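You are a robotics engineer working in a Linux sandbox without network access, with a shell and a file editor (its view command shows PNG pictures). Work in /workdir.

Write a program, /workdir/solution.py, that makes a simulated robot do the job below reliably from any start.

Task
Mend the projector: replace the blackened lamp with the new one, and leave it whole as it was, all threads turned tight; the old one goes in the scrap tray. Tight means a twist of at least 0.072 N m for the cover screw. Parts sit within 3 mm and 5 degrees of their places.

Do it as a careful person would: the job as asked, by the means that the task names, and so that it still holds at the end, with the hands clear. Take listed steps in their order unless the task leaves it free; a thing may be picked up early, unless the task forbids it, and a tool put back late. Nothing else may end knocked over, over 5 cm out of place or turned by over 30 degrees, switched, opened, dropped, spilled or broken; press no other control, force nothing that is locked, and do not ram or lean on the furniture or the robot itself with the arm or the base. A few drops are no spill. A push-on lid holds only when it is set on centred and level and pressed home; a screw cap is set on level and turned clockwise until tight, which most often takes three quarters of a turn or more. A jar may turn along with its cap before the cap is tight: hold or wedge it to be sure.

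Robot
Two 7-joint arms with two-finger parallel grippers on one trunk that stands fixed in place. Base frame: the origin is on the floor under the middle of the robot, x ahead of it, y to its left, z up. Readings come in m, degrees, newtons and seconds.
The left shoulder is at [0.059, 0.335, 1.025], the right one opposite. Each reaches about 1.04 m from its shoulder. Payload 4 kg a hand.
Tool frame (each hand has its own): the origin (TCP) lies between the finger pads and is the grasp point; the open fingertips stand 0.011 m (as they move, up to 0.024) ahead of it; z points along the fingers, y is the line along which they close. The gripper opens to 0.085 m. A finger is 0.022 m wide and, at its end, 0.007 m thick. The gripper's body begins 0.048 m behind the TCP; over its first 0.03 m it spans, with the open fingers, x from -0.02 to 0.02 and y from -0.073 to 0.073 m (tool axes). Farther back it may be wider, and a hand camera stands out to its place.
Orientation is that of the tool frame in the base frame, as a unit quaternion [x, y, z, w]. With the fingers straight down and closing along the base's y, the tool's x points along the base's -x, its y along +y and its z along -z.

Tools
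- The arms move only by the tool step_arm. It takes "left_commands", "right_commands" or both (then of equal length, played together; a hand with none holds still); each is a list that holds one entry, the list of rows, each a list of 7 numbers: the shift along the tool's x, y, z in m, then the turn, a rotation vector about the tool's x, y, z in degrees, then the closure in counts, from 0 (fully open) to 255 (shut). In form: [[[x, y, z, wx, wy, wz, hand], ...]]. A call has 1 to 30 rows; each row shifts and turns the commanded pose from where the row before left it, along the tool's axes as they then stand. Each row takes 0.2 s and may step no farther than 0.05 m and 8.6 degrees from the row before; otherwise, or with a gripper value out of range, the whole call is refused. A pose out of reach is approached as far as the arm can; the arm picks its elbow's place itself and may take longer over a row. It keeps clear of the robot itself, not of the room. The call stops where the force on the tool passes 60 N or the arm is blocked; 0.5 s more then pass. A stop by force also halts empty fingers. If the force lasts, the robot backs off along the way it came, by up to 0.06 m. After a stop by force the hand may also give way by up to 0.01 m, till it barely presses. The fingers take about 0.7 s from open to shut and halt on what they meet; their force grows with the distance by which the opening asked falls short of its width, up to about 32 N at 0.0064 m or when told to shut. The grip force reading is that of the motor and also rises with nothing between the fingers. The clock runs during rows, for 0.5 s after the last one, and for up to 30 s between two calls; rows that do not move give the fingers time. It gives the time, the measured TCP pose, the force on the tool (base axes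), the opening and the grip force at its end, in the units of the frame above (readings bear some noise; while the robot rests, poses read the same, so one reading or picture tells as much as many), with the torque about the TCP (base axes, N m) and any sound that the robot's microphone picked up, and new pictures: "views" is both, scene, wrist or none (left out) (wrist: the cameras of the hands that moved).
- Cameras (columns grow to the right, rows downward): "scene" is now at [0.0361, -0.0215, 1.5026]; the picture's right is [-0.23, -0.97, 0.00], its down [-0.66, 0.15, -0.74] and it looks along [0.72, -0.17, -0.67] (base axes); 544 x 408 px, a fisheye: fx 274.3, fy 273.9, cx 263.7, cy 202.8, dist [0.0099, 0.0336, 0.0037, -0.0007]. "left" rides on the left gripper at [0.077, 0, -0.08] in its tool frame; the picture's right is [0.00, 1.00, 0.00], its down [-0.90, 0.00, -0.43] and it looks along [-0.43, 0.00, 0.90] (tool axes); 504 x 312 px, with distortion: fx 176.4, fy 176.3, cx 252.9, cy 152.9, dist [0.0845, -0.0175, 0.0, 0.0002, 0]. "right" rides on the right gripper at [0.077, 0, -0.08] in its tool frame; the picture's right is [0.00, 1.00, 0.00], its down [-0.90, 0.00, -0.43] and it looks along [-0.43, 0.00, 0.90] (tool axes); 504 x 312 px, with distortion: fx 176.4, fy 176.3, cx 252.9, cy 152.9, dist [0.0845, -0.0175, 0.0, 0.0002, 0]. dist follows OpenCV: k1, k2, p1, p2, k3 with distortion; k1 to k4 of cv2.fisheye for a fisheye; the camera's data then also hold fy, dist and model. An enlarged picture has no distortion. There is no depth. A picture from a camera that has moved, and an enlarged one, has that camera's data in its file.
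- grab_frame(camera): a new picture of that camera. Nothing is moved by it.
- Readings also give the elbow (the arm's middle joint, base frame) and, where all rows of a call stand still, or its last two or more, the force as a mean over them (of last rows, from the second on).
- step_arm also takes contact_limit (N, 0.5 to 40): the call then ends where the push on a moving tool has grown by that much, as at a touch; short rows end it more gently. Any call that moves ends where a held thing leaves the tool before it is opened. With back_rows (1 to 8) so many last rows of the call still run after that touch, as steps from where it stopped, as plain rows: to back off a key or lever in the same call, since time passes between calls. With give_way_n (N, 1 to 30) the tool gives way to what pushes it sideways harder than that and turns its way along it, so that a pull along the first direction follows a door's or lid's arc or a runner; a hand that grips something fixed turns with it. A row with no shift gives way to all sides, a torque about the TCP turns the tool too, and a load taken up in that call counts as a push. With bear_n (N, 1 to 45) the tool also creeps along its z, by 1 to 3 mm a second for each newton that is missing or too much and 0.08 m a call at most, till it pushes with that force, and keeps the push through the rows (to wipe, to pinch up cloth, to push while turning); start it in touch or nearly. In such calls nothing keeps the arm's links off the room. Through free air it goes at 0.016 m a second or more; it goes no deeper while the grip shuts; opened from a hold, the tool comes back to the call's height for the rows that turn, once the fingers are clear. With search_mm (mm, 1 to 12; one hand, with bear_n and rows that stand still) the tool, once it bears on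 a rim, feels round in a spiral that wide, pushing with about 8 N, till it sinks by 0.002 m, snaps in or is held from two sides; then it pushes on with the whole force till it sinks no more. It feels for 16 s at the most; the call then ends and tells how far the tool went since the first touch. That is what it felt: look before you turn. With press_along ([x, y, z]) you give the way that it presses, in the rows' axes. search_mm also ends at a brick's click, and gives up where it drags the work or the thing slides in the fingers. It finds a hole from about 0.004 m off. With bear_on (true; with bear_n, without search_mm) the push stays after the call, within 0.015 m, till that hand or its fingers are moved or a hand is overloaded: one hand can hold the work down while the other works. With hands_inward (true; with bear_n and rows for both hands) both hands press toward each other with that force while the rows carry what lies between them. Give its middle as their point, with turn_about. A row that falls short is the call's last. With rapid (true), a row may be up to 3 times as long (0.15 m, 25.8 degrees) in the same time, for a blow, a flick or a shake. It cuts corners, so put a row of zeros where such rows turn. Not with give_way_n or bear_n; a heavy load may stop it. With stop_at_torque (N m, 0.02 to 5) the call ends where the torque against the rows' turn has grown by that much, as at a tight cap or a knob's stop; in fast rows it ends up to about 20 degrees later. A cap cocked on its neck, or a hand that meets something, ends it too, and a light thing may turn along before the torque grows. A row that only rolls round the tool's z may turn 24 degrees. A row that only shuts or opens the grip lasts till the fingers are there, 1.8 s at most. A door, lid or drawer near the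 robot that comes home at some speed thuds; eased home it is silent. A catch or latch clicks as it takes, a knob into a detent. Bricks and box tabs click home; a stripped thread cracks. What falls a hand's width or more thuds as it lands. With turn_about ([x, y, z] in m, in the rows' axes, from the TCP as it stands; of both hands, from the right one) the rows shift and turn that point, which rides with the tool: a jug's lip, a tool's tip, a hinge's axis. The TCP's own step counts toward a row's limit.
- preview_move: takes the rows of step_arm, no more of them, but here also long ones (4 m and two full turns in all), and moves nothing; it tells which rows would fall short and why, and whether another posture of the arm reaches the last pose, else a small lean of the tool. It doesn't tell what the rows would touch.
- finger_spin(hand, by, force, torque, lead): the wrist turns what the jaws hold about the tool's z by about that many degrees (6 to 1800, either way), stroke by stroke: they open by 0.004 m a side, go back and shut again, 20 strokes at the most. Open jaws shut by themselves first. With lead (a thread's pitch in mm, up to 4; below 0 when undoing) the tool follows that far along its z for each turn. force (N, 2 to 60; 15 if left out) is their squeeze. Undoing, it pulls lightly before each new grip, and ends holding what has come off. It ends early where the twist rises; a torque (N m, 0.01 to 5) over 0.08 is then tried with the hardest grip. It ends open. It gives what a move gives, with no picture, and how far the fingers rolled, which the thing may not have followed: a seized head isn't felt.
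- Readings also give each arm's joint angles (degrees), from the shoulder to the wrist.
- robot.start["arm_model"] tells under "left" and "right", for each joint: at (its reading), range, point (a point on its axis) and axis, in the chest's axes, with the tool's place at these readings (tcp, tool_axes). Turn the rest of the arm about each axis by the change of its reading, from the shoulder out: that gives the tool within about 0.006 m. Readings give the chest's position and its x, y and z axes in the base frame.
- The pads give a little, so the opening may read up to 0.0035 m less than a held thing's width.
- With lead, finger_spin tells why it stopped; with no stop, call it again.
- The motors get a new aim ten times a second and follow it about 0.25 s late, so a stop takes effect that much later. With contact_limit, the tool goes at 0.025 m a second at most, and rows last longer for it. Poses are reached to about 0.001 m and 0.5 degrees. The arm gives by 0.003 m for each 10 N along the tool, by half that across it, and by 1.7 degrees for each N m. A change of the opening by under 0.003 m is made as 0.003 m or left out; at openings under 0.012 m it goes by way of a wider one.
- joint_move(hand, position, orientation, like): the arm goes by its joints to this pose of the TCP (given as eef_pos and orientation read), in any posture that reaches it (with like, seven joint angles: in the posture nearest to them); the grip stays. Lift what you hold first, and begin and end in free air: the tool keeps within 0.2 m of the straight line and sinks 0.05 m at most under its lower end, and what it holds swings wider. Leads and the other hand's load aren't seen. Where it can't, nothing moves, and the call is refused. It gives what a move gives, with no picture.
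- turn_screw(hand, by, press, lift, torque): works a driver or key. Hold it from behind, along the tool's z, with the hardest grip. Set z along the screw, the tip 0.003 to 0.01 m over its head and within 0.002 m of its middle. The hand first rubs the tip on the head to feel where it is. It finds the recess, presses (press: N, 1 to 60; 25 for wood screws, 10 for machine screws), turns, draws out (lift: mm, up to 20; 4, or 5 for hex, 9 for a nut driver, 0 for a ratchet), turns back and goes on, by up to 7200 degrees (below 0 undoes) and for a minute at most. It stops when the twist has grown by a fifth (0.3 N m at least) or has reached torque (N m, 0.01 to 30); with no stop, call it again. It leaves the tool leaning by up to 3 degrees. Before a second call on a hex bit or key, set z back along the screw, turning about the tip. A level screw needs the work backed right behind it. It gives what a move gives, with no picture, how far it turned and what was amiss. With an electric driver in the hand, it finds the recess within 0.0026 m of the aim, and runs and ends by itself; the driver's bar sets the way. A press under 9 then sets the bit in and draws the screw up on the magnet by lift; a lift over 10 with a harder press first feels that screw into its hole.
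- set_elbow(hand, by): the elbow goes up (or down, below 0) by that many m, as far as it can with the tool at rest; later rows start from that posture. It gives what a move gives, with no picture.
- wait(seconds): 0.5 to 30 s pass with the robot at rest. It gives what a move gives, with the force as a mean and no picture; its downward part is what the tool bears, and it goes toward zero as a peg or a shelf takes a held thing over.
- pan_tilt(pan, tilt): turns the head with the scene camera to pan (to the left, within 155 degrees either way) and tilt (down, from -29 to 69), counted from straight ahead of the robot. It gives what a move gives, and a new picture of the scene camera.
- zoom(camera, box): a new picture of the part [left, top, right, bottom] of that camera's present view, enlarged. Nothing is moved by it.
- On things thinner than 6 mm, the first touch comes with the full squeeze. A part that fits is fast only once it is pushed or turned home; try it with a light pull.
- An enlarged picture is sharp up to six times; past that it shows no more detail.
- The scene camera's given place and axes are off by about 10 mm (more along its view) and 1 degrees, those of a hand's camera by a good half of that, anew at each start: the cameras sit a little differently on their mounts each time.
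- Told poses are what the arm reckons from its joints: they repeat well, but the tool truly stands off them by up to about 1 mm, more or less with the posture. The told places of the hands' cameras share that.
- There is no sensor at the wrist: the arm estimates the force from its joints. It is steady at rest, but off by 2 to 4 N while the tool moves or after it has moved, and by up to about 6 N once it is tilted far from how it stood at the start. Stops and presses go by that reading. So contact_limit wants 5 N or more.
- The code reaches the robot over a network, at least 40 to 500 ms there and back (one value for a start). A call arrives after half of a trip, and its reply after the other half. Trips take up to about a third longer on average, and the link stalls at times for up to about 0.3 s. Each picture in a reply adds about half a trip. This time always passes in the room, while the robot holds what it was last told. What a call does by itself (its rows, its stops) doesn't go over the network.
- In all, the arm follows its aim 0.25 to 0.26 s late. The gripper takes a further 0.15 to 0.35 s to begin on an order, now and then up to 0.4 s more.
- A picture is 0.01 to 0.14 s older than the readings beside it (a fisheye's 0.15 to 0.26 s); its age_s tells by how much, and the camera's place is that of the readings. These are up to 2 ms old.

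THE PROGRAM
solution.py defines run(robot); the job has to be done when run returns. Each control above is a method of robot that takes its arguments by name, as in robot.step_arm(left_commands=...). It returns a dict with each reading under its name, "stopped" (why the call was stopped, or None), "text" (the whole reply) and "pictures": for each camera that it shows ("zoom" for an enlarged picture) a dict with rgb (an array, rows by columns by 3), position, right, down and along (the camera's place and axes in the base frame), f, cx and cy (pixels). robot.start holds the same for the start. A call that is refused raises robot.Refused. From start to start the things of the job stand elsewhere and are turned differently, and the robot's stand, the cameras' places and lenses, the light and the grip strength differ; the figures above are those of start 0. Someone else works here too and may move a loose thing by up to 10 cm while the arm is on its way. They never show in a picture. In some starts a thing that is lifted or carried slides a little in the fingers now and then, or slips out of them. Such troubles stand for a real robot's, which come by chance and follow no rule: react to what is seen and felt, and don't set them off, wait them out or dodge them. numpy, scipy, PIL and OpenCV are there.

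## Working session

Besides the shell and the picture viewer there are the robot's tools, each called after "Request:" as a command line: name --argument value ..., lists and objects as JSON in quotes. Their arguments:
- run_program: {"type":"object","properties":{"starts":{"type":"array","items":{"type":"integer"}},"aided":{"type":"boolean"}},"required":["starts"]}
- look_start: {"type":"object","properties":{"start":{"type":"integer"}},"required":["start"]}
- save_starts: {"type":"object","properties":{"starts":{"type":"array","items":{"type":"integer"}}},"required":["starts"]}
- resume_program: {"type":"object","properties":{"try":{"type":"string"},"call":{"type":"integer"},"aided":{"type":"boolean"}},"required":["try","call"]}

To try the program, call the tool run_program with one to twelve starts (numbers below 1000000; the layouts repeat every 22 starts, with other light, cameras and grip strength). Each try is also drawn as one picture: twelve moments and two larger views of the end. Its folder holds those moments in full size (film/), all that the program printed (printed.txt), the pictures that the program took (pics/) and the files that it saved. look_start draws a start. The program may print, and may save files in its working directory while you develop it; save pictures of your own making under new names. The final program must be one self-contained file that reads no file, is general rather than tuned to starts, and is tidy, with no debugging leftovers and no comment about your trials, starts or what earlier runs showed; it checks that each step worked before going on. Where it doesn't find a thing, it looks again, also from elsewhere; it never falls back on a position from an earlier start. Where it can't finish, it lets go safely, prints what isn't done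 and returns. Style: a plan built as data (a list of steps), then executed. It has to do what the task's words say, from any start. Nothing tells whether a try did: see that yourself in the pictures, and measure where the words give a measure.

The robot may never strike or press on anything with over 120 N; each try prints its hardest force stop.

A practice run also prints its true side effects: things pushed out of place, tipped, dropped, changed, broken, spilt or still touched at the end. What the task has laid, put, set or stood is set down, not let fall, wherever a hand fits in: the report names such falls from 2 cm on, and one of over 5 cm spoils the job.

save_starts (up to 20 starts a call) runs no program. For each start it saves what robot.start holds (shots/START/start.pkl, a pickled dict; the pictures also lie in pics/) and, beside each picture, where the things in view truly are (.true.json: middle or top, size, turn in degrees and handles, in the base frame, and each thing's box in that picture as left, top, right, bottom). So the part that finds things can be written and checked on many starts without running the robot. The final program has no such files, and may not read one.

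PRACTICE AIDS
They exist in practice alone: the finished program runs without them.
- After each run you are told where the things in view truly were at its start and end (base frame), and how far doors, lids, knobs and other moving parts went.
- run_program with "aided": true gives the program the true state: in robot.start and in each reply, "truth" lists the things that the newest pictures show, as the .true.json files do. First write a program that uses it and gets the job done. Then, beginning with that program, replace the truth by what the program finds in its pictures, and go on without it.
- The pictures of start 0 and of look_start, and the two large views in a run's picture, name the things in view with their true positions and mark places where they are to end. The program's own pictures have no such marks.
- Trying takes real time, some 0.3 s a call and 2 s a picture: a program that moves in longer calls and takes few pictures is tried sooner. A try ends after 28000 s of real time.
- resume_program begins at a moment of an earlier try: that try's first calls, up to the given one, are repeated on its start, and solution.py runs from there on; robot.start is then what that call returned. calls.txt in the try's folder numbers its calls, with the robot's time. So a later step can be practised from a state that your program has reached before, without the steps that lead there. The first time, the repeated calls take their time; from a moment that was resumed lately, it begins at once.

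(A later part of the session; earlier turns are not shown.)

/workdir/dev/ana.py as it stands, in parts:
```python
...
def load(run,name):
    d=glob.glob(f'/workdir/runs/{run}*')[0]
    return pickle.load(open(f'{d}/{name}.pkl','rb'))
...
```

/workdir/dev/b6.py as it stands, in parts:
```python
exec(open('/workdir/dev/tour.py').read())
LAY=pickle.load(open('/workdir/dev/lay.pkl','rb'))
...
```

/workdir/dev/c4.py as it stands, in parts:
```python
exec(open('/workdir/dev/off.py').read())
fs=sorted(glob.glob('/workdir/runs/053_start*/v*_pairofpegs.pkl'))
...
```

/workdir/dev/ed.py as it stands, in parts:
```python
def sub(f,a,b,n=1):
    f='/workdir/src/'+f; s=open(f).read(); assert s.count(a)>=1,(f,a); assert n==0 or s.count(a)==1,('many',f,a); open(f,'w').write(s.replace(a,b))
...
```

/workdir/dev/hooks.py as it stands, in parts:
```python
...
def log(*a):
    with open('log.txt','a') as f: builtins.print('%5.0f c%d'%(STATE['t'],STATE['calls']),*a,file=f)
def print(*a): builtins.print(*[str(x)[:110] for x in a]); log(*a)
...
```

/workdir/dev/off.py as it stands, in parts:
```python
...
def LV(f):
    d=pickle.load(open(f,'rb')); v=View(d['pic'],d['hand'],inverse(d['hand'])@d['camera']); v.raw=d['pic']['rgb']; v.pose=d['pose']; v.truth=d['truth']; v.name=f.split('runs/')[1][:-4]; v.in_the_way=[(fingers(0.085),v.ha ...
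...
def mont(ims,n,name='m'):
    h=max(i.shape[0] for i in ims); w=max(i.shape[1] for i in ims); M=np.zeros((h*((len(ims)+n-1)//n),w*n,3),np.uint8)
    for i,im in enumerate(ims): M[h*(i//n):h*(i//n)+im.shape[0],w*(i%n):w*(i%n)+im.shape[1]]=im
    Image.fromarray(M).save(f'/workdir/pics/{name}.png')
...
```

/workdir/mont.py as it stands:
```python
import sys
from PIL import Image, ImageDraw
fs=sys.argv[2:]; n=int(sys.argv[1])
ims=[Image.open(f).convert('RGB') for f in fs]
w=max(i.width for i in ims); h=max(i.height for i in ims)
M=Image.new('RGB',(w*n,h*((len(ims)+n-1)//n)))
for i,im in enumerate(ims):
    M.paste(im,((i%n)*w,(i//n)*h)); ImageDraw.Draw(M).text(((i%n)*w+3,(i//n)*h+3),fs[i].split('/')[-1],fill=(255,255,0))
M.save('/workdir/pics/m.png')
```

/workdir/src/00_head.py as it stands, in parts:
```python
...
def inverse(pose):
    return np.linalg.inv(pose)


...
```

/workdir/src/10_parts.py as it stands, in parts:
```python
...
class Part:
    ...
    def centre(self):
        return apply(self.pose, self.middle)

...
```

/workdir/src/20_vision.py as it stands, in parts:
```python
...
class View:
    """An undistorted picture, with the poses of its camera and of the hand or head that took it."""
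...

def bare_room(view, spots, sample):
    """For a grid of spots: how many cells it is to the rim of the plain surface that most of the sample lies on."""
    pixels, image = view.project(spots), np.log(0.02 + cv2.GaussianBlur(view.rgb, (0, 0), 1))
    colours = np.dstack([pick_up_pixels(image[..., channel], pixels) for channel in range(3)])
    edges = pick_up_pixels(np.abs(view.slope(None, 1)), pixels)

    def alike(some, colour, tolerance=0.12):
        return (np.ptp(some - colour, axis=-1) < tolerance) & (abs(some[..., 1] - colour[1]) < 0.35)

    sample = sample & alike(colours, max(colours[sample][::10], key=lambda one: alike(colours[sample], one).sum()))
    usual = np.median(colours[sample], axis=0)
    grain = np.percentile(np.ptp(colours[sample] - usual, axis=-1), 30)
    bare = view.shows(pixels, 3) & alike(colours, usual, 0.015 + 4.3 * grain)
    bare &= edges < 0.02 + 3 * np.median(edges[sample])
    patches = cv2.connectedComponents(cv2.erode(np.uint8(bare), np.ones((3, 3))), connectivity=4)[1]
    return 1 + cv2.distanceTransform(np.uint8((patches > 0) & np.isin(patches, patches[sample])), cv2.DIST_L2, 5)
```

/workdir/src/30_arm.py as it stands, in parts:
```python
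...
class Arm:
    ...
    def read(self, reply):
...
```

```bash
cd /workdir; ls runs/055_start19 | head -100; cut -c1-230 runs/055_start19/log.txt | head -150
```

```text
calls.txt
film
film.png
log.txt
pics
printed.txt
snap_trouble_c912.pkl
snap_trouble_c916.pkl
snap_trouble_c918.pkl
snap_trouble_c920.pkl
solution.py
v001_coverscrew.jpg
v001_coverscrew.pkl
v002_coverscrew.jpg
v002_coverscrew.pkl
v003_coverscrew.jpg
v003_coverscrew.pkl
v004_coverscrew.jpg
v004_coverscrew.pkl
v005_coverscrew.jpg
v005_coverscrew.pkl
v006_coverscrew.jpg
v006_coverscrew.pkl
v007_coverscrew.jpg
v007_coverscrew.pkl
v008_coverscrew.jpg
v008_coverscrew.pkl
v009_coverscrew.jpg
v009_coverscrew.pkl
v010_coverscrew.jpg
v010_coverscrew.pkl
v011_coverscrew.jpg
v011_coverscrew.pkl
v012_coverscrew.jpg
v012_coverscrew.pkl
v013_coverscrew.jpg
v013_coverscrew.pkl
v014_coverscrew.jpg
v014_coverscrew.pkl
v015_coverscrew.jpg
v015_coverscrew.pkl
v016_coverscrew.jpg
v016_coverscrew.pkl
v017_coverscrew.jpg
v017_coverscrew.pkl
v018_coverscrew.jpg
v018_coverscrew.pkl
v019_coverscrew.jpg
v019_coverscrew.pkl
v020_coverscrew.jpg
v020_coverscrew.pkl
v021_coverscrew.jpg
v021_coverscrew.pkl
v022_coverscrew.jpg
v022_coverscrew.pkl
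v023_coverscrew.jpg
v023_coverscrew.pkl
v024_coverscrew.jpg
v024_coverscrew.pkl
v025_coverscrew.jpg
v025_coverscrew.pkl
v026_coverscrew.jpg
v026_coverscrew.pkl
v027_coverscrew.jpg
v027_coverscrew.pkl
v028_coverscrew.jpg
v028_coverscrew.pkl
v029_coverscrew.jpg
v029_coverscrew.pkl
v030_coverscrew.jpg
v030_coverscrew.pkl
v031_coverscrew.jpg
v031_coverscrew.pkl
v032_coverscrew.jpg
v032_coverscrew.pkl
v033_coverscrew.jpg
v033_coverscrew.pkl
v034_coverscrew.jpg
v034_coverscrew.pkl
v035_coverscrew.jpg
v035_coverscrew.pkl
v036_coverscrew.jpg
v036_coverscrew.pkl
v037_coverscrew.jpg
v037_coverscrew.pkl
v038_coverscrew.jpg
v038_coverscrew.pkl
v039_coverscrew.jpg
v039_coverscrew.pkl
v040_coverscrew.jpg
v040_coverscrew.pkl
v041_coverscrew.jpg
v041_coverscrew.pkl
v042_coverscrew.jpg
v042_coverscrew.pkl
v043_coverscrew.jpg
v043_coverscrew.pkl
v044_coverscrew.jpg
v044_coverscrew.pkl
v045_coverscrew.jpg
  695 c336 The projector is mended.
  704 c340   examine right cover screw v001 score 0.00 [ 0.7536 -0.3553  0.752 ] d 0.23 tilt 68 axis 105 true [([67.0, -109.9, -65.7], -108.0, 20)]
  704 c341   examine right cover screw v002 score 0.42 [ 0.7482 -0.3466  0.7633] d 0.22 tilt 180 axis 0 true [([61.2, -99.6, -52.0], -108.0, 20)]
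  711 c345   examine right cover screw v003 score 0.28 [ 0.6959 -0.3815  0.752 ] d 0.23 tilt 68 axis -90 true [([37.9, -102.9, -65.7], -108.0, 20)]
  711 c346   examine right cover screw v004 score 0.28 [ 0.7006 -0.3815  0.752 ] d 0.23 tilt 68 axis -90 true [([42.6, -102.9, -65.7], -108.0, 20)]
  718 c350   examine right cover screw v005 score 0.00 [ 0.7497 -0.3823  0.7513] d 0.23 tilt 180 axis 0 true [([57.7, -93.3, -63.0], -93.0, 20)]
  718 c351   examine right cover screw v006 score 0.04 [ 0.7472 -0.3814  0.7513] d 0.22 tilt 180 axis 0 true [([55.2, -92.4, -63.0], -93.0, 20)]
  725 c355   examine right cover screw v007 score 0.37 [ 0.7455 -0.3473  0.7513] d 0.25 tilt 180 axis 0 true [([88.5, -129.3, -64.0], -108.0, 20)]
  725 c356   examine right cover screw v008 score 0.42 [ 0.7465 -0.3451  0.7625] d 0.24 tilt 37 axis 89 true [([89.5, -129.2, -55.9], -108.0, 20)]
  733 c360   examine right cover screw v009 score 0.09 [ 0.7495 -0.3194  0.7513] d 0.23 tilt 180 axis 0 true [([-1.5, -13.4, -6.0], -17.0, 0), ([81.5, -72.4, -63.0], -78.0, 20)]
  733 c361   examine right cover screw v010 score 0.48 [ 0.747  -0.3081  0.752 ] d 0.22 tilt 68 axis -139 true [([-2.8, -1.1, -7.7], -17.0, 0), ([80.2, -60.1, -65.7], -78.0, 20)]
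  741 c365   examine right cover screw v011 score 0.27 [ 0.6994 -0.3799  0.752 ] d 0.24 tilt 68 axis -89 true [([44.3, -137.3, -65.7], -123.0, 20)]
  741 c366   examine right cover screw v012 score 0.25 [ 0.7133 -0.3797  0.752 ] d 0.25 tilt 68 axis -77 true [([57.9, -137.1, -65.7], -123.0, 20)]
  748 c370   examine right cover screw v013 score 0.00 [ 0.7537 -0.3534  0.752 ] d 0.22 tilt 68 axis 150 true [([56.1, -76.2, -64.7], -75.0, 20)]
  748 c371   examine right cover screw v014 score 0.39 [ 0.7512 -0.3492  0.7625] d 0.21 tilt 37 axis 151 true [([53.1, -71.8, -54.9], -75.0, 20)]
  756 c375   examine right cover screw v015 score 0.18 [ 0.6996 -0.3863  0.744 ] d 0.21 tilt 68 axis -90 true [([12.6, -77.7, -65.7], -106.0, 20)]
  756 c376   examine right cover screw v016 score 0.21 [ 0.7012 -0.3827  0.752 ] d 0.20 tilt 68 axis -90 true [([13.2, -74.1, -57.7], -106.0, 20)]
  764 c380   examine right cover screw v017 score 0.46 [ 0.7453 -0.3054  0.752 ] d 0.24 tilt 68 axis -135 true [([-4.6, 1.7, -7.7], -17.0, 0), ([85.4, -106.3, -64.7], -90.0, 20)]
  764 c381   examine right cover screw v018 score 0.36 [ 0.7424 -0.3349  0.764 ] d 0.24 tilt 68 axis -164 true [([83.0, -136.4, -53.7], -90.0, 20)]
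  771 c385   examine right cover screw v019 score 0.22 [ 0.623  -0.3868  0.744 ] d 0.22 tilt 68 axis -102 true [([-31.6, -83.2, -64.7], -119.0, 20)]
  771 c386   examine right cover screw v020 score 0.20 [ 0.6414 -0.3831  0.752 ] d 0.21 tilt 68 axis -91 true [([-13.6, -79.5, -56.7], -119.0, 20)]
  779 c390   examine right cover screw v021 score 0.30 [ 0.7915 -0.3862  0.744 ] d 0.22 tilt 68 axis -102 true [([92.9, -48.6, -65.7], -74.0, 20)]
  779 c391   examine right cover screw v022 score 0.34 [ 0.7873 -0.384   0.752 ] d 0.21 tilt 68 axis -97 true [([88.5, -46.4, -57.7], -74.0, 20)]
  786 c395   examine right cover screw v023 score 0.30 [ 0.6625 -0.2361  0.752 ] d 0.21 tilt 68 axis 27 true [([83.0, -20.9, -65.7], -71.0, 21)]
  786 c396   examine right cover screw v024 score 0.24 [ 0.6655 -0.2387  0.752 ] d 0.22 tilt 68 axis -95 true [([86.7, -21.1, -65.7], -71.0, 21)]
  794 c400   examine right cover screw v025 score 0.26 [ 0.759  -0.2972  0.752 ] d 0.22 tilt 68 axis -30 true [([6.6, 9.6, -7.7], -17.0, 0), ([58.6, -79.4, -65.7], -71.0, 21)]
  794 c401   examine right cover screw v026 score 0.25 [ 0.7479 -0.2952  0.764 ] d 0.21 tilt 68 axis 74 true [([-3.6, 9.3, 4.3], -17.0, 0), ([48.4, -79.7, -53.7], -71.0, 21)]
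  800 c403     right 7 {} [0.6854, -0.3228, 0.9892] F [-1.4, -1.6, 0.9] T 0.16 w 0.0 g 31.1 j [22, 56, 13, 42, 28, 94, -104] stopped in row 7 (right hand): the held thing left the tool; the comma heard: thud
  802 c405   examine right cover screw v027 score 0.10 [ 0.6955 -0.4017  0.744 ] d 0.21 tilt 68 axis -105 true [([34.0, -90.2, -9.7], -104.0, 180)]
  802 c406   examine right cover screw v028 score 0.17 [ 0.6936 -0.3859  0.7433] d 0.20 tilt 180 axis 0 true [([31.6, -75.9, -8.0], -104.0, 180)]
  809 c410   examine right cover screw v029 score 0.31 [ 0.7637 -0.3864  0.744 ] d 0.21 tilt 68 axis -77 true [([101.3, -74.8, -9.7], -104.0, 180)]
  809 c411   examine right cover screw v030 score 0.29 [ 0.7552 -0.3845  0.752 ] d 0.20 tilt 68 axis -89 true [([93.1, -72.9, -1.7], -104.0, 180)]
  817 c415   examine right cover screw v031 score 0.25 [ 0.5898 -0.3808  0.752 ] d 0.23 tilt 68 axis -90 true [([-72.2, -69.2, -1.7], -104.0, 180)]
  817 c416   examine right cover screw v032 score 0.28 [ 0.5866 -0.3806  0.752 ] d 0.23 tilt 68 axis -92 true [([-75.4, -69.0, -1.7], -104.0, 180)]
  825 c420   examine right cover screw v033 score 0.21 [ 0.7914 -0.3867  0.744 ] d 0.22 tilt 68 axis -101 true [([129.7, -75.1, -9.7], -104.0, 180)]
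  825 c421   examine right cover screw v034 score 0.35 [ 0.7892 -0.382   0.752 ] d 0.21 tilt 68 axis 12 true [([125.6, -72.4, -1.7], -104.0, 180)]
  833 c425   examine right cover screw v035 score 0.57 [ 0.6597 -0.3084  0.7513] d 0.23 tilt 180 axis 0 true [([-2.3, 1.6, 0.0], -104.0, 180)]
  833 c426   examine right cover screw v036 score 0.59 [ 0.6614 -0.3096  0.752 ] d 0.23 tilt 68 axis 151 true [([0.8, -0.4, -1.7], -104.0, 180)]
  840 c430   examine right cover screw v037 score 0.14 [ 0.7917 -0.3064  0.744 ] d 0.22 tilt 68 axis 30 true [([128.3, 2.8, -9.7], -104.0, 180)]
  840 c431   examine right cover screw v038 score 0.27 [ 0.7895 -0.2947  0.752 ] d 0.20 tilt 68 axis 14 true [([125.9, 15.0, -1.7], -104.0, 180)]
  848 c435   examine right cover screw v039 score 0.55 [ 0.6692 -0.2217  0.752 ] d 0.21 tilt 68 axis -6 true [([5.6, 88.4, -1.7], -104.0, 180)]
  848 c436   examine right cover screw v040 score 0.26 [ 0.6637 -0.2063  0.752 ] d 0.21 tilt 68 axis -178 true [([3.3, 103.7, -1.7], -104.0, 180)]
  855 c440   examine right cover screw v041 score 0.38 [ 0.7551 -0.2321  0.752 ] d 0.22 tilt 68 axis 163 true [([94.7, 77.5, -1.7], -104.0, 180)]
  855 c441   examine right cover screw v042 score 0.34 [ 0.7494 -0.2292  0.764 ] d 0.21 tilt 68 axis 163 true [([88.9, 80.3, 10.3], -104.0, 180)]
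  863 c445   examine right cover screw v043 score 0.03 [ 0.6936 -0.4855  0.744 ] d 0.23 tilt 68 axis 135 true [([32.8, -176.6, -9.7], -104.0, 180)]
  863 c446   examine right cover screw v044 score 0.07 [ 0.7015 -0.4753  0.744 ] d 0.23 tilt 68 axis -105 true [([39.9, -163.7, -9.7], -104.0, 180)]
  871 c450   examine right cover screw v045 score 0.28 [ 0.5778 -0.3794  0.752 ] d 0.24 tilt 68 axis -91 true [([-84.2, -67.8, -1.7], -104.0, 180)]
  871 c451   examine right cover screw v046 score 0.26 [ 0.5988 -0.3792  0.752 ] d 0.24 tilt 68 axis -88 true [([-63.3, -67.6, -1.7], -104.0, 180)]
  879 c455   examine right cover screw v047 score 0.33 [ 0.7911 -0.3434  0.744 ] d 0.21 tilt 68 axis 30 true [([127.7, -34.2, -9.7], -104.0, 180)]
  879 c456   examine right cover screw v048 score 0.27 [ 0.7903 -0.3663  0.752 ] d 0.21 tilt 68 axis 3 true [([126.6, -56.4, -1.7], -104.0, 180)]
  892 c460     ELBOW [-49.3, 65.4, -59.8, 85.9, 21.2, 37.6, 62.4] [-26.0, 49.5, -11.1, 87.0, -45.6, 45.7, 112.2] None
  892 c461   examine right cover screw v049 score 0.47 [ 0.6907 -0.2369  0.7513] d 0.22 tilt 180 axis 0 true [([28.7, 73.1, 0.0], -104.0, 180)]
  892 c462   examine right cover screw v050 score 0.39 [ 0.6903 -0.2369  0.7513] d 0.22 tilt 180 axis 0 true [([28.3, 73.1, 0.0], -104.0, 180)]
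  906 c466     ELBOW [44.6, 66.1, 55.0, 71.8, -10.2, 65.7, -95.6] [27.2, 56.7, 14.6, 70.8, 27.5, 69.2, -121.4] None
  906 c467   examine right cover screw v051 score 0.06 [ 0.6222 -0.4036  0.744 ] d 0.21 tilt 68 axis -90 true [([-39.8, -92.0, -9.7], -104.0, 180)]
  906 c468   examine right cover screw v052 score 0.14 [ 0.6004 -0.3857  0.744 ] d 0.21 tilt 68 axis 149 true [([-60.2, -76.5, -9.7], -104.0, 180)]
  913 c472   examine right cover screw v053 score 0.08 [ 0.801  -0.4124  0.744 ] d 0.21 tilt 68 axis -135 true [([140.2, -101.2, -9.7], -104.0, 180)]
  913 c473   examine right cover screw v054 score 0.14 [ 0.7953 -0.3857  0.744 ] d 0.21 tilt 68 axis 149 true [([134.7, -76.6, -9.7], -104.0, 180)]
  921 c477   examine right cover screw v055 score 0.35 [ 0.6674 -0.2381  0.752 ] d 0.24 tilt 68 axis -99 true [([5.6, 73.5, -1.7], -104.0, 180)]
  921 c478   examine right cover screw v056 score 0.33 [ 0.6671 -0.2386  0.752 ] d 0.24 tilt 68 axis -86 true [([5.0, 73.0, -1.7], -104.0, 180)]
  929 c482   examine right cover screw v057 score 0.28 [ 0.7917 -0.221   0.744 ] d 0.21 tilt 68 axis 30 true [([128.3, 88.2, -9.7], -104.0, 180)]
  929 c483   examine right cover screw v058 score 0.21 [ 0.7671 -0.2258  0.752 ] d 0.20 tilt 68 axis -163 true [([106.6, 84.7, -1.7], -104.0, 180)]
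  937 c487   examine right cover screw v059 score 0.06 [ 0.6713 -0.5006  0.744 ] d 0.24 tilt 68 axis 75 true [([8.9, -192.1, -9.7], -104.0, 180)]
  937 c488   examine right cover screw v060 score 0.06 [ 0.6574 -0.5219  0.744 ] d 0.26 tilt 68 axis 105 true [([-4.2, -213.4, -9.7], -104.0, 180)]
  944 c492   examine right cover screw v061 score 0.03 [ 0.7422 -0.4953  0.744 ] d 0.23 tilt 68 axis 90 true [([80.2, -186.9, -9.7], -104.0, 180)]
  944 c493   examine right cover screw v062 score 0.06 [ 0.7461 -0.5109  0.744 ] d 0.24 tilt 68 axis 15 true [([82.5, -201.3, -9.7], -104.0, 180)]
  958 c497     ELBOW [-48.9, 66.7, -58.2, 79.1, 14.5, 52.0, 81.9] [-28.4, 52.5, -12.2, 80.2, -36.1, 58.3, 117.9] None
  958 c498   examine right cover screw v063 score 0.72 [ 0.6781 -0.1979  0.752 ] d 0.25 tilt 68 axis -91 true [([16.1, 113.8, -1.7], -104.0, 180)]
  958 c499   examine right cover screw v064 score 0.68 [ 0.678  -0.1983  0.752 ] d 0.25 tilt 68 axis -88 true [([15.9, 113.3, -1.7], -104.0, 180)]
  965 c503   examine right cover screw v065 score 0.28 [ 0.7562 -0.2372  0.752 ] d 0.22 tilt 68 axis -146 true [([95.6, 73.7, -1.7], -104.0, 180)]
  965 c504   examine right cover screw v066 score 0.38 [ 0.751  -0.2415  0.7633] d 0.20 tilt 180 axis 0 true [([89.0, 68.5, 12.0], -104.0, 180)]
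  979 c508     ELBOW [39.5, 71.5, 55.9, 55.0, -14.9, 85.0, -106.7] [28.2, 64.3, 21.2, 54.2, 14.8, 84.8, -123.8] None
  979 c509   examine right cover screw v067 score 0.21 [ 0.5904 -0.3864  0.744 ] d 0.22 tilt 68 axis -89 true [([-71.6, -74.8, -9.7], -104.0, 180)]
  979 c510   examine right cover screw v068 score 0.20 [ 0.5982 -0.3828  0.752 ] d 0.21 tilt 68 axis -90 true [([-63.8, -71.2, -1.7], -104.0, 180)]
  987 c514   examine right cover screw v069 score 0.06 [ 0.8423 -0.4503  0.744 ] d 0.24 tilt 68 axis 0 true [([178.7, -140.3, -9.7], -104.0, 180)]
  987 c515   examine right cover screw v070 score 0.04 [ 0.8503 -0.4367  0.744 ] d 0.24 tilt 68 axis 135 true [([189.4, -127.9, -9.7], -104.0, 180)]
  995 c519   examine right cover screw v071 score 0.13 [ 0.5649 -0.2718  0.752 ] d 0.21 tilt 68 axis 30 true [([-98.5, 37.4, -1.7], -104.0, 180)]
  995 c520   examine right cover screw v072 score 0.18 [ 0.5405 -0.2792  0.752 ] d 0.21 tilt 68 axis 166 true [([-119.9, 30.4, -1.7], -104.0, 180)]
 1003 c524   examine right cover screw v073 score 0.27 [ 0.7969 -0.2819  0.744 ] d 0.21 tilt 68 axis 1 true [([133.3, 28.0, -9.7], -104.0, 180)]
 1003 c525   examine right cover screw v074 score 0.29 [ 0.7904 -0.2867  0.752 ] d 0.20 tilt 68 axis 3 true [([126.7, 23.2, -1.7], -104.0, 180)]
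 1016 c529     ELBOW [-33.4, 73.1, -53.5, 50.6, 11.3, 74.4, 94.6] [-21.8, 64.8, -14.1, 51.0, -26.2, 77.4, 112.9] None
 1016 c530   examine right cover screw v075 score 0.30 [ 0.6849 -0.1683  0.7513] d 0.24 tilt 180 axis 0 true [([22.9, 141.7, 0.0], -104.0, 180)]
 1016 c531   examine right cover screw v076 score 0.27 [ 0.6851 -0.1673  0.7513] d 0.25 tilt 180 axis 0 true [([23.1, 142.7, 0.0], -104.0, 180)]
 1024 c535   examine right cover screw v077 score 0.44 [ 0.7527 -0.1652  0.752 ] d 0.24 tilt 68 axis -120 true [([91.5, 146.3, -1.7], -104.0, 180)]
 1024 c536   examine right cover screw v078 score 0.39 [ 0.7523 -0.1731  0.764 ] d 0.23 tilt 68 axis -136 true [([91.5, 138.0, 10.3], -104.0, 180)]
 1037 c540     ELBOW [33.5, 69.4, 53.9, 60.0, -10.4, 68.2, -90.9] [17.5, 61.6, 10.9, 58.6, 30.8, 72.1, -114.1] None
 1037 c541   examine right cover screw v079 score 0.07 [ 0.6919 -0.4847  0.744 ] d 0.22 tilt 68 axis 90 true [([29.9, -176.4, -9.7], -104.0, 180)]
 1037 c542   examine right cover screw v080 score 0.05 [ 0.6923 -0.4846  0.744 ] d 0.22 tilt 68 axis 75 true [([29.9, -176.1, -9.7], -104.0, 180)]
 1044 c546   examine right cover screw v081 score 0.04 [ 0.7576 -0.4983  0.744 ] d 0.23 tilt 68 axis 135 true [([96.7, -189.4, -9.7], -104.0, 180)]
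 1044 c547   examine right cover screw v082 score 0.04 [ 0.7591 -0.4992  0.744 ] d 0.23 tilt 68 axis 135 true [([98.3, -190.4, -9.7], -104.0, 180)]
 1052 c551   examine right cover screw v083 score 0.35 [ 0.5426 -0.3811  0.752 ] d 0.23 tilt 68 axis -90 true [([-119.4, -69.4, -1.7], -104.0, 180)]
 1052 c552   examine right cover screw v084 score 0.35 [ 0.5424 -0.3809  0.752 ] d 0.23 tilt 68 axis -90 true [([-119.6, -69.3, -1.7], -104.0, 180)]
 1060 c556   examine right cover screw v085 score 0.05 [ 0.8569 -0.3852  0.7433] d 0.22 tilt 180 axis 0 true [([194.9, -75.2, -8.0], -104.0, 180)]
 1060 c557   examine right cover screw v086 score 0.05 [ 0.8563 -0.3829  0.7433] d 0.22 tilt 180 axis 0 true [([194.3, -72.9, -8.0], -104.0, 180)]
 1068 c561   examine right cover screw v087 score 0.27 [ 0.5317 -0.2926  0.752 ] d 0.21 tilt 68 axis 14 true [([-131.9, 17.0, -1.7], -104.0, 180)]
 1068 c562   examine right cover screw v088 score 0.23 [ 0.5317 -0.2765  0.744 ] d 0.21 tilt 68 axis 1 true [([-132.0, 33.4, -9.7], -104.0, 180)]
 1077 c566   examine right cover screw v089 score 0.05 [ 0.8514 -0.3409  0.744 ] d 0.22 tilt 68 axis 135 true [([190.5, -32.1, -9.7], -104.0, 180)]
 1077 c567   examine right cover screw v090 score 0.06 [ 0.8701 -0.3566  0.744 ] d 0.24 tilt 68 axis 30 true [([206.7, -47.4, -9.7], -104.0, 180)]
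 1085 c571   examine right cover screw v091 score 0.02 [ 0.6242 -0.4555  0.744 ] d 0.22 tilt 68 axis 75 true [([-38.2, -147.0, -9.7], -104.0, 180)]
 1085 c572   examine right cover screw v092 score 0.03 [ 0.6248 -0.4369  0.744 ] d 0.21 tilt 68 axis -165 true [([-35.6, -126.5, -9.7], -104.0, 180)]
 1093 c576   examine right cover screw v093 score 0.06 [ 0.7969 -0.4667  0.7433] d 0.21 tilt 180 axis 0 true [([134.9, -156.7, -8.0], -104.0, 180)]
 1093 c577   examine right cover screw v094 score 0.06 [ 0.7724 -0.467   0.744 ] d 0.21 tilt 68 axis 60 true [([109.6, -158.4, -9.7], -104.0, 180)]
 1107 c581     ELBOW [-36.6, 75.3, -60.7, 51.0, 20.0, 85.7, 103.5] [-20.1, 63.5, -4.9, 52.3, -28.5, 88.0, 129.1] None
 1107 c582   examine right cover screw v095 score 0.27 [ 0.645  -0.2394  0.752 ] d 0.22 tilt 68 axis 16 true [([-18.6, 70.1, -1.7], -104.0, 180)]
 1107 c583   examine right cover screw v096 score 0.41 [ 0.6521 -0.2362  0.7513] d 0.22 tilt 180 axis 0 true [([-9.9, 73.8, 0.0], -104.0, 180)]
 1115 c587   examine right cover screw v097 score 0.35 [ 0.829  -0.1949  0.744 ] d 0.24 tilt 68 axis -28 true [([165.5, 115.8, -9.7], -104.0, 180)]
 1115 c588   examine right cover screw v098 score 0.35 [ 0.8178 -0.2135  0.8011] d 0.18 tilt 68 axis -170 true [([157.4, 96.7, 47.4], -104.0, 180)]
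 1123 c592   examine right cover screw v099 score 0.35 [ 0.6518 -0.2345  0.7513] d 0.21 tilt 180 axis 0 true [([-10.2, 75.5, 0.0], -104.0, 180)]
 1123 c593   examine right cover screw v100 score 0.39 [ 0.6516 -0.2366  0.7513] d 0.21 tilt 180 axis 0 true [([-10.4, 73.4, 0.0], -104.0, 180)]
 1131 c597   examine right cover screw v101 score 0.30 [ 0.8346 -0.1923  0.744 ] d 0.24 tilt 68 axis -15 true [([171.1, 118.1, -9.7], -104.0, 180)]
 1131 c598   examine right cover screw v102 score 0.26 [ 0.8166 -0.2099  0.8011] d 0.18 tilt 68 axis -154 true [([156.1, 100.8, 47.4], -104.0, 180)]
 1145 c602     ELBOW [32.0, 73.9, 61.6, 53.3, -19.1, 82.0, -98.2] [18.3, 64.8, 17.6, 52.2, 20.5, 82.1, -119.4] None
 1145 c603   examine right cover screw v103 score 0.04 [ 0.6732 -0.5048  0.744 ] d 0.23 tilt 68 axis 165 true [([12.8, -195.3, -9.7], -104.0, 180)]
 1145 c604   examine right cover screw v104 score 0.06 [ 0.6745 -0.5003  0.744 ] d 0.22 tilt 68 axis 120 true [([13.3, -191.7, -9.7], -104.0, 180)]
 1153 c608   examine right cover screw v105 score 0.07 [ 0.8006 -0.5104  0.744 ] d 0.23 tilt 68 axis -135 true [([139.7, -199.3, -9.7], -104.0, 180)]
 1153 c609   examine right cover screw v106 score 0.05 [ 0.8076 -0.5101  0.744 ] d 0.23 tilt 68 axis 135 true [([146.8, -201.3, -9.7], -104.0, 180)]
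 1160 c613   examine right cover screw v107 score 0.13 [ 0.5525 -0.394   0.744 ] d 0.21 tilt 68 axis -105 true [([-109.1, -82.5, -9.7], -104.0, 180)]
 1160 c614   examine right cover screw v108 score 0.32 [ 0.5401 -0.3849  0.744 ] d 0.21 tilt 68 axis -80 true [([-122.2, -73.3, -9.7], -104.0, 180)]
 1168 c618   examine right cover screw v109 score 0.06 [ 0.8389 -0.4169  0.744 ] d 0.21 tilt 68 axis -120 true [([177.7, -105.5, -9.7], -104.0, 180)]
 1168 c619   examine right cover screw v110 score 0.04 [ 0.8257 -0.4278  0.744 ] d 0.21 tilt 68 axis -15 true [([162.1, -117.4, -9.7], -104.0, 180)]
 1177 c623   examine right cover screw v111 score 0.54 [ 0.531  -0.2453  0.752 ] d 0.21 tilt 68 axis 1 true [([-132.6, 64.6, -1.7], -104.0, 180)]
 1177 c624   examine right cover screw v112 score 0.30 [ 0.5311 -0.2283  0.744 ] d 0.21 tilt 68 axis -6 true [([-132.6, 81.9, -9.7], -104.0, 180)]
 1186 c628   examine right cover screw v113 score 0.03 [ 0.8875 -0.2779  0.744 ] d 0.24 tilt 68 axis 15 true [([224.0, 31.6, -9.7], -104.0, 180)]
 1186 c629   examine right cover screw v114 score 0.10 [ 0.8853 -0.2773  0.744 ] d 0.24 tilt 68 axis 165 true [([224.9, 32.3, -9.7], -104.0, 180)]
 1194 c633   examine right cover screw v115 score 0.04 [ 0.7449 -0.5325  0.744 ] d 0.23 tilt 68 axis 105 true [([83.3, -224.1, -9.7], -104.0, 180)]
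 1194 c634   examine right cover screw v116 score 0.03 [ 0.7458 -0.5191  0.744 ] d 0.22 tilt 68 axis 0 true [([82.2, -209.1, -9.7], -104.0, 180)]
 1208 c638     ELBOW [-36.7, 66.8, -51.7, 69.6, 7.7, 52.2, 81.7] [-17.9, 56.0, -6.9, 70.6, -40.7, 60.1, 111.8] None
 1208 c639   examine right cover screw v117 score 0.45 [ 0.7572 -0.165   0.752 ] d 0.24 tilt 68 axis -133 true [([96.3, 146.2, -1.7], -104.0, 180)]
 1208 c640   examine right cover screw v118 score 0.38 [ 0.7492 -0.1721  0.764 ] d 0.22 tilt 68 axis -119 true [([87.9, 139.3, 10.3], -104.0, 180)]
 1222 c644     ELBOW [60.2, 62.6, 56.8, 82.8, -11.3, 67.3, -102.1] [36.7, 51.2, 8.9, 81.5, 28.5, 71.8, -134.7] None
 1222 c645   examine right cover screw v119 score 0.33 [ 0.5407 -0.3796  0.752 ] d 0.24 tilt 68 axis -89 true [([-121.3, -67.9, -1.7], -104.0, 180)]
 1222 c646   examine right cover screw v120 score 0.33 [ 0.5408 -0.3794  0.752 ] d 0.24 tilt 68 axis -90 true [([-121.2, -67.8, -1.7], -104.0, 180)]
 1230 c650   examine right cover screw v121 score 0.04 [ 0.8788 -0.3712  0.744 ] d 0.23 tilt 68 axis -30 true [([215.4, -60.4, -9.7], -104.0, 180)]
 1230 c651   examine right cover screw v122 score 0.06 [ 0.8835 -0.3801  0.744 ] d 0.23 tilt 68 axis -135 true [([222.7, -69.0, -9.7], -104.0, 180)]
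 1238 c655   examine right cover screw v123 score 0.03 [ 0.6536 -0.5166  0.744 ] d 0.22 tilt 68 axis -165 true [([-6.8, -206.2, -9.7], -104.0, 180)]
 1238 c656   examine right cover screw v124 score 0.03 [ 0.648  -0.5283  0.744 ] d 0.23 tilt 68 axis -15 true [([-15.6, -217.9, -9.7], -104.0, 180)]
 1246 c660   examine right cover screw v125 score 0.06 [ 0.8078 -0.5123  0.744 ] d 0.23 tilt 68 axis 135 true [([147.0, -203.4, -9.7], -104.0, 180)]
 1246 c661   examine right cover screw v126 score 0.08 [ 0.808  -0.5108  0.744 ] d 0.23 tilt 68 axis 165 true [([147.5, -201.3, -9.7], -104.0, 180)]
 1259 c665     ELBOW [-45.5, 66.5, -60.7, 84.0, 18.5, 45.8, 73.8] [-23.3, 50.5, -12.8, 85.2, -39.4, 52.3, 116.7] None
 1259 c666   examine right cover screw v127 score 0.64 [ 0.6621 -0.1913  0.752 ] d 0.22 tilt 68 axis -180 true [([1.7, 118.7, -1.7], -104.0, 180)]
 1259 c667   examine right cover screw v128 score 0.60 [ 0.6798 -0.1969  0.752 ] d 0.22 tilt 68 axis -118 true [([18.5, 114.6, -1.7], -104.0, 180)]
 1266 c671   examine right cover screw v129 score 0.18 [ 0.7563 -0.1664  0.752 ] d 0.22 tilt 68 axis -163 true [([95.9, 144.0, -1.7], -104.0, 180)]
 1266 c672   examine right cover screw v130 score 0.41 [ 0.7531 -0.1664  0.764 ] d 0.21 tilt 68 axis 50 true [([90.0, 142.3, 10.3], -104.0, 180)]
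 1280 c676     ELBOW [47.2, 66.8, 56.7, 71.9, -14.2, 76.6, -106.3] [30.4, 56.9, 16.9, 71.0, 18.9, 77.3, -130.9] None
 1280 c677   examine right cover screw v131 score 0.27 [ 0.5404 -0.3849  0.744 ] d 0.21 tilt 68 axis 167 true [([-120.0, -75.3, -9.7], -104.0, 180)]
 1280 c678   examine right cover screw v132 score 0.29 [ 0.5416 -0.3813  0.752 ] d 0.21 tilt 68 axis 176 true [([-118.8, -71.4, -1.7], -104.0, 180)]
 1288 c682   examine right cover screw v133 score 0.05 [ 0.8493 -0.4078  0.744 ] d 0.21 tilt 68 axis -45 true [([186.2, -96.7, -9.7], -104.0, 180)]
 1288 c683   examine right cover screw v134 score 0.06 [ 0.8491 -0.3863  0.744 ] d 0.20 tilt 68 axis 0 true [([185.5, -76.3, -9.7], -104.0, 180)]
 1297 c687   examine right cover screw v135 score 0.28 [ 0.4841 -0.2794  0.7513] d 0.21 tilt 180 axis 0 true [([-177.9, 30.6, 0.0], -104.0, 180)]
 1297 c688   examine right cover screw v136 score 0.33 [ 0.4786 -0.2978  0.744 ] d 0.23 tilt 68 axis 153 true [([-181.9, 11.5, -9.7], -104.0, 180)]
```

```bash
cd /workdir; awk '{for(i=1;i<=NF;i++) if($i=="score" && $(i+1)>0.5) print}' runs/055_start19/log.txt | cut -c1-200; tail -22 runs/055_start19/log.txt | cut -c1-220; python3 mont.py 3 runs/055_start19/v035_*.jpg runs/055_start19/v036_*.jpg runs/055_start19/v063_*.jpg runs/055_start19/v127_*.jpg runs/055_start19/v039_*.jpg runs/055_start19/v111_*.jpg
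```

```text
  833 c425   examine right cover screw v035 score 0.57 [ 0.6597 -0.3084  0.7513] d 0.23 tilt 180 axis 0 true [([-2.3, 1.6, 0.0], -104.0, 180)]
  833 c426   examine right cover screw v036 score 0.59 [ 0.6614 -0.3096  0.752 ] d 0.23 tilt 68 axis 151 true [([0.8, -0.4, -1.7], -104.0, 180)]
  848 c435   examine right cover screw v039 score 0.55 [ 0.6692 -0.2217  0.752 ] d 0.21 tilt 68 axis -6 true [([5.6, 88.4, -1.7], -104.0, 180)]
  958 c498   examine right cover screw v063 score 0.72 [ 0.6781 -0.1979  0.752 ] d 0.25 tilt 68 axis -91 true [([16.1, 113.8, -1.7], -104.0, 180)]
  958 c499   examine right cover screw v064 score 0.68 [ 0.678  -0.1983  0.752 ] d 0.25 tilt 68 axis -88 true [([15.9, 113.3, -1.7], -104.0, 180)]
 1177 c623   examine right cover screw v111 score 0.54 [ 0.531  -0.2453  0.752 ] d 0.21 tilt 68 axis 1 true [([-132.6, 64.6, -1.7], -104.0, 180)]
 1259 c666   examine right cover screw v127 score 0.64 [ 0.6621 -0.1913  0.752 ] d 0.22 tilt 68 axis -180 true [([1.7, 118.7, -1.7], -104.0, 180)]
 1259 c667   examine right cover screw v128 score 0.60 [ 0.6798 -0.1969  0.752 ] d 0.22 tilt 68 axis -118 true [([18.5, 114.6, -1.7], -104.0, 180)]
 1313 c697   examine right cover screw v139 score 0.53 [ 0.8185 -0.1818  0.8011] d 0.22 tilt 68 axis 137 true [([157.6, 127.1, 47.4], -104.0, 180)]
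 1313 c698   examine right cover screw v140 score 0.62 [ 0.8153 -0.1794  0.8004] d 0.22 tilt 180 axis 0 true [([153.3, 130.6, 49.1], -104.0, 180)]
 1371 c731   examine right cover screw v153 score 0.71 [ 0.6623 -0.1406  0.752 ] d 0.23 tilt 68 axis 106 true [([0.8, 167.8, -1.7], -104.0, 180)]
 1579 c838   examine right cover screw v193 score 0.62 [ 0.6588 -0.1505  0.752 ] d 0.22 tilt 68 axis -179 true [([-1.6, 159.6, -1.7], -104.0, 180)]
 1663 c882   examine right cover screw v210 score 0.61 [ 0.6584 -0.1522  0.752 ] d 0.20 tilt 68 axis -167 true [([-2.1, 158.2, -1.7], -104.0, 180)]
 1663 c882   examine right cover screw v210 score 0.61 [ 0.6584 -0.1522  0.752 ] d 0.20 tilt 68 axis -167 true [([-2.1, 158.2, -1.7], -104.0, 180)]
 1670 c886   examine right cover screw v211 score 0.26 [ 0.7927 -0.1235  0.744 ] d 0.22 tilt 68 axis -32 true [([129.3, 187.4, -9.7], -104.0, 180)]
 1670 c887   examine right cover screw v212 score 0.25 [ 0.7894 -0.1275  0.752 ] d 0.22 tilt 68 axis -32 true [([126.1, 183.4, -1.7], -104.0, 180)]
 1684 c891     ELBOW [57.0, 67.4, 66.5, 86.1, -21.9, 72.0, -99.8] [33.6, 51.2, 16.2, 85.1, 20.1, 71.0, -136.6] None
 1684 c892   examine right cover screw v213 score 0.32 [ 0.4599 -0.4204  0.744 ] d 0.23 tilt 68 axis 44 true [([-203.3, -111.5, -9.7], -104.0, 180)]
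 1684 c893   examine right cover screw v214 score 0.35 [ 0.4601 -0.42    0.744 ] d 0.23 tilt 68 axis 41 true [([-203.1, -111.1, -9.7], -104.0, 180)]
 1693 c897   examine right cover screw v215 score 0.07 [ 0.9528 -0.447   0.744 ] d 0.23 tilt 68 axis 105 true [([291.2, -138.5, -9.7], -104.0, 180)]
 1693 c898   examine right cover screw v216 score 0.07 [ 0.9522 -0.4463  0.744 ] d 0.23 tilt 68 axis 90 true [([290.2, -137.9, -9.7], -104.0, 180)]
 1702 c902   examine right cover screw v217 score 0.41 [ 0.473  -0.2647  0.744 ] d 0.21 tilt 68 axis 104 true [([-188.6, 43.7, -9.7], -104.0, 180)]
 1702 c903   examine right cover screw v218 score 0.37 [ 0.473  -0.2654  0.744 ] d 0.21 tilt 68 axis 104 true [([-188.6, 43.0, -9.7], -104.0, 180)]
 1711 c907   examine right cover screw v219 score 0.10 [ 0.9791 -0.3276  0.744 ] d 0.25 tilt 68 axis -15 true [([315.5, -17.2, -9.7], -104.0, 180)]
 1711 c908   examine right cover screw v220 score 0.06 [ 0.9736 -0.3426  0.744 ] d 0.25 tilt 68 axis 120 true [([312.5, -34.0, -9.7], -104.0, 180)]
 1722 c912   spots v221 180 [(0.57, 0.44), (0.61, 0.46), (0.57, 0.48), (0.64, 0.48), (0.68, 0.49), (0.61, 0.5), (0.72, 0.49), (0.57, 0.4), (0.6, -0.33), (0.6, -0.44), (0.56, -0.44), (0.64, -0.44), (0.6, -0.28), (0.68, -0
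 1722 c912 TROUBLE no hand can take the screw to its place ['move_screw', 'lay_screw', 'take_screw', 'ap', 'approach', 'p', 'plan', 'cheapest']
 1756 c916   spots v222 180 [(0.57, 0.44), (0.61, 0.46), (0.57, 0.48), (0.64, 0.48), (0.68, 0.49), (0.61, 0.5), (0.72, 0.49), (0.57, 0.4), (0.6, -0.33), (0.6, -0.44), (0.56, -0.44), (0.64, -0.44), (0.6, -0.28), (0.68, -0
 1756 c916 TROUBLE no hand can take the screw to its place ['move_screw', 'lay_screw', 'take_screw', 'ap', 'approach', 'p', 'plan', 'cheapest']
 1788 c918   spots v223 180 [(0.57, 0.44), (0.61, 0.46), (0.57, 0.48), (0.64, 0.48), (0.68, 0.49), (0.61, 0.5), (0.72, 0.49), (0.57, 0.4), (0.6, -0.33), (0.6, -0.44), (0.56, -0.44), (0.64, -0.44), (0.6, -0.28), (0.68, -0
 1788 c918 TROUBLE no hand can take the screw to its place ['move_screw', 'lay_screw', 'take_screw', 'ap', 'approach', 'p', 'plan', 'cheapest']
 1819 c920   spots v224 180 [(0.57, 0.44), (0.61, 0.46), (0.57, 0.48), (0.64, 0.48), (0.68, 0.49), (0.61, 0.5), (0.72, 0.49), (0.57, 0.4), (0.6, -0.33), (0.6, -0.44), (0.56, -0.44), (0.64, -0.44), (0.6, -0.28), (0.68, -0
 1819 c920 TROUBLE no hand can take the screw to its place ['move_screw', 'lay_screw', 'take_screw', 'ap', 'approach', 'p', 'plan', 'cheapest']
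 1819 c920 Could not back: no hand can take the screw to its place.
 1819 c920 END real 1050
```

View /workdir/pics/m.png

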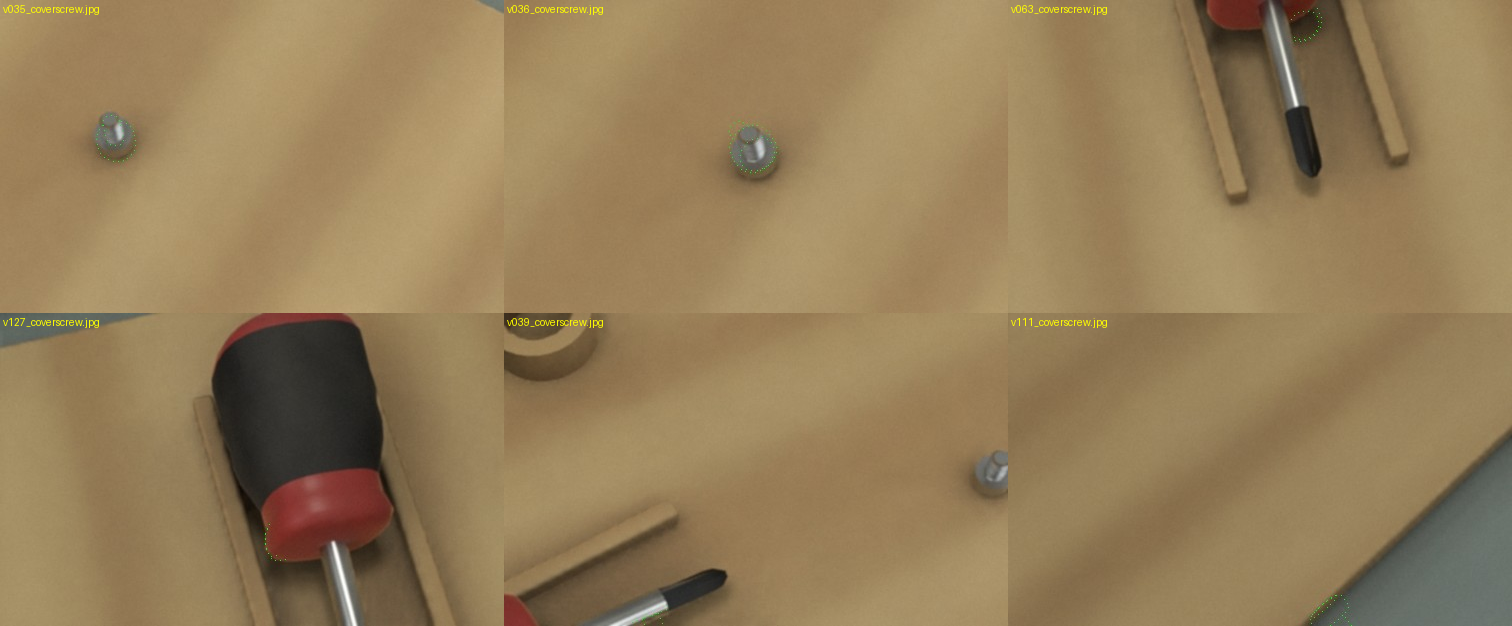

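```bash
cd /workdir; python3 - <<'EOF'
import pickle,glob
for f in ['runs/055_start19/v035_coverscrew.pkl','runs/055_start19/v001_coverscrew.pkl']:
    d=pickle.load(open(f,'rb'))
    for t in d['truth']['cover screw']: print(t)
    print(d['hand'][:3,3], d['pic']['rgb'].shape, d['pic']['f'])
EOF
sed -n '/c32[0-9]/,$p' runs/053_start19/log.txt | cut -c1-220 | head -30; sed -n 325,345p runs/055_start19/calls.txt | cut -c1-200
```

```text
{'name': 'cover screw', 'centre': [0.662, -0.31, 0.753], 'size': [0.009, 0.009, 0.01], 'yaw': -104.0, 'tilt': 180, 'foot_top_z': [0.748, 0.758]}
[ 0.5659 -0.2222  0.8391] (313, 504, 3) 933.0
{'name': 'cover screw', 'centre': [0.751, -0.306, 0.759], 'size': [0.009, 0.009, 0.01], 'yaw': -17.0, 'tilt': 0, 'foot_top_z': [0.753, 0.764]}
{'name': 'cover screw', 'centre': [0.687, -0.247, 0.817], 'size': [0.009, 0.009, 0.01], 'yaw': -108.0, 'tilt': 20, 'foot_top_z': [0.81, 0.824]}
[ 0.6845 -0.2383  0.8394] (313, 504, 3) 932.2
  671 c322   examine right projector v048 score 0.97 [ 0.576  -0.0259  0.8071] d 0.24 err [ 0.2 -0.7 -0.1] yaw -111.9/-112.0 tilt 0.0/0
  671 c323   head v049 score 0.76 off [-0.8  0.2  0. ] true [([1.1, 0.3, 0.6], 2.0, 0)]
  686 c330     right 21 {'contact_limit': 6} [0.5748, 0.0142, 0.9096] F [-0.5, 0.9, 0.9] T 0.05 w 0.0132 g 0.2 j [15, 40, -31, 85, 28, 42, -16] stopped in row 15 (right hand): the force on the tool changed by as mu 
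  688 c331   table 0.7398 was 0.7399
  690 c332   pinched w 0.0087 g 38.2 right [0.5744 0.0135 0.9218] tilt 20 posture [ 0.551 35.448 40.826  6.934]
  690 c332   plan pair of pegs cost 0.2 right [ 0.7585 -0.349   0.7611] tilt 145 posture [  0.996 121.307 148.942  99.443]
  697 c335     right 7 {} [0.72, -0.3512, 0.813] F [0.3, 0.2, 2.1] T 0.03 w 0.0 g 28.6 j [-15, 51, -21, 80, 22, 34, -7] stopped in row 7 (right hand): the held thing left the tool; the comma heard: thud
  697 c335 TROUBLE the cover screw slipped out of the fingers ['park_screw', 'move_screw', 'ap', 'approach', 'go', 'travel', 'move', 'play', 'read']
  705 c339 STEP 8 stand the second screw in its peg real 807
  705 c339 Traceback (most recent call last):
  File "solution.py", line 2024, in run
    _run(Proxy(robot))
    ~~~~^^^^^^^^^^^^^^
  File "solution.py", line 1851, in run
    if not perform(job, step, robot.Refused):
           ~~~~~~~^^^^^^^^^^^^^^^^^^^^^^^^^^
  File "solution.py", line 1840, in perform
    step.action(job, *step.arguments)
    ~~~~~~~~~~~^^^^^^^^^^^^^^^^^^^^^^
  File "solution.py", line 2019, in act
    try: getattr(job,st.action.__name__)(*a)
         ~~~~~~~~~~~~~~~~~~~~~~~~~~~~~~~^^^^
  File "solution.py", line 1442, in park_screw
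    self.move_screw(screw, screw.peg)
    ~~~~~~~~~~~~~~~^^^^^^^^^^^^^^^^^^
  File "solution.py", line 1622, in move_screw
    arm = self.holder(screw) or self.take_screw(screw, goal)
                                ~~~~~~~~~~~~~~~^^^^^^^^^^^^^
  File "solution.py", line 1924, in g
    r=f(s,*a,**k)
325 674.2 s step_arm
326 675.6 s step_arm
327 676.9 s step_arm
328 678.2 s step_arm
329 679.4 s step_arm
330 683.0 s step_arm
331 684.5 s step_arm
332 686.8 s step_arm
333 688.2 s step_arm
334 691.6 s step_arm
335 693.9 s step_arm
336 695.3 s pan_tilt
337 698.6 s step_arm
338 701.9 s step_arm
339 703.9 s step_arm
340 704.3 s zoom
341 705.1 s zoom
342 707.5 s step_arm
343 709.0 s step_arm
344 711.0 s step_arm
345 711.3 s zoom
```

```bash
cd /workdir; cat dev/ed.py; cat > /tmp/e4.py <<'EOF'
import sys; sys.path.insert(0,'/workdir/dev'); from ed import *
sub(V,'''def bare_room(view, spots, sample):''','''def specks(view, size):
    """The pixels where something so many pixels wide stands out from its surroundings, each with how much it does."""
    image = np.uint8(np.clip(50 * np.log(0.02 + view.rgb) + 160, 0, 255))
    odd = np.tanh(cv2.absdiff(cv2.medianBlur(image, 3), cv2.medianBlur(image, 4 * size + 1)).max(axis=2) / 10)
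    merit = (cv2.GaussianBlur(odd, (0, 0), size / 4) - 1.5 * cv2.GaussianBlur(odd, (0, 0), size)) * view.heeded
    peaks = (merit == cv2.dilate(merit, np.ones((2 * size, 2 * size)))) & (merit > 0.1)
    return [(merit[row, column], complex(column, row)) for row, column in np.argwhere(peaks)]


def bare_room(view, spots, sample):''')
EOF
python3 /tmp/e4.py; cat > dev/c6.py <<'EOF'
exec(open('/workdir/dev/off.py').read())
ims=[]
for n in (35,39,63,127,9,140,17,111,153):
    v=LV(glob.glob('/workdir/runs/055_start19/v%03d*.pkl'%n)[0]); k=3
    pic=dict(rgb=cv2.resize(v.raw,None,fx=1/k,fy=1/k,interpolation=cv2.INTER_AREA),f=v.f/k,cx=v.centre.real/k,cy=v.centre.imag/k)
    w=View(pic,v.hand,inverse(v.hand)@v.camera); size=round(.009*w.f/.23); im=v.raw.copy()
    for m,p in specks(w,size): cv2.circle(im,(int(p.real*k),int(p.imag*k)),20,(0,255,0)); cv2.putText(im,'%.2f'%m,(int(p.real*k)+20,int(p.imag*k)),0,.5,(255,255,0))
    ims.append(im)
mont(ims,3)
EOF
python3 dev/c6.py
```

```text
def sub(f,a,b,n=1):
    f='/workdir/src/'+f; s=open(f).read(); assert s.count(a)>=1,(f,a); assert n==0 or s.count(a)==1,('many',f,a); open(f,'w').write(s.replace(a,b))
def between(f,a,b,new):
    f='/workdir/src/'+f; s=open(f).read(); i=s.index(a); k=len(s) if b is None else s.index(b,i+1); open(f,'w').write(s[:i]+new+s[k:])
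H,P,V,A,B,J,L='00_head.py 10_parts.py 20_vision.py 30_arm.py 40_bench.py 50_job.py 60_plan.py'.split()
```

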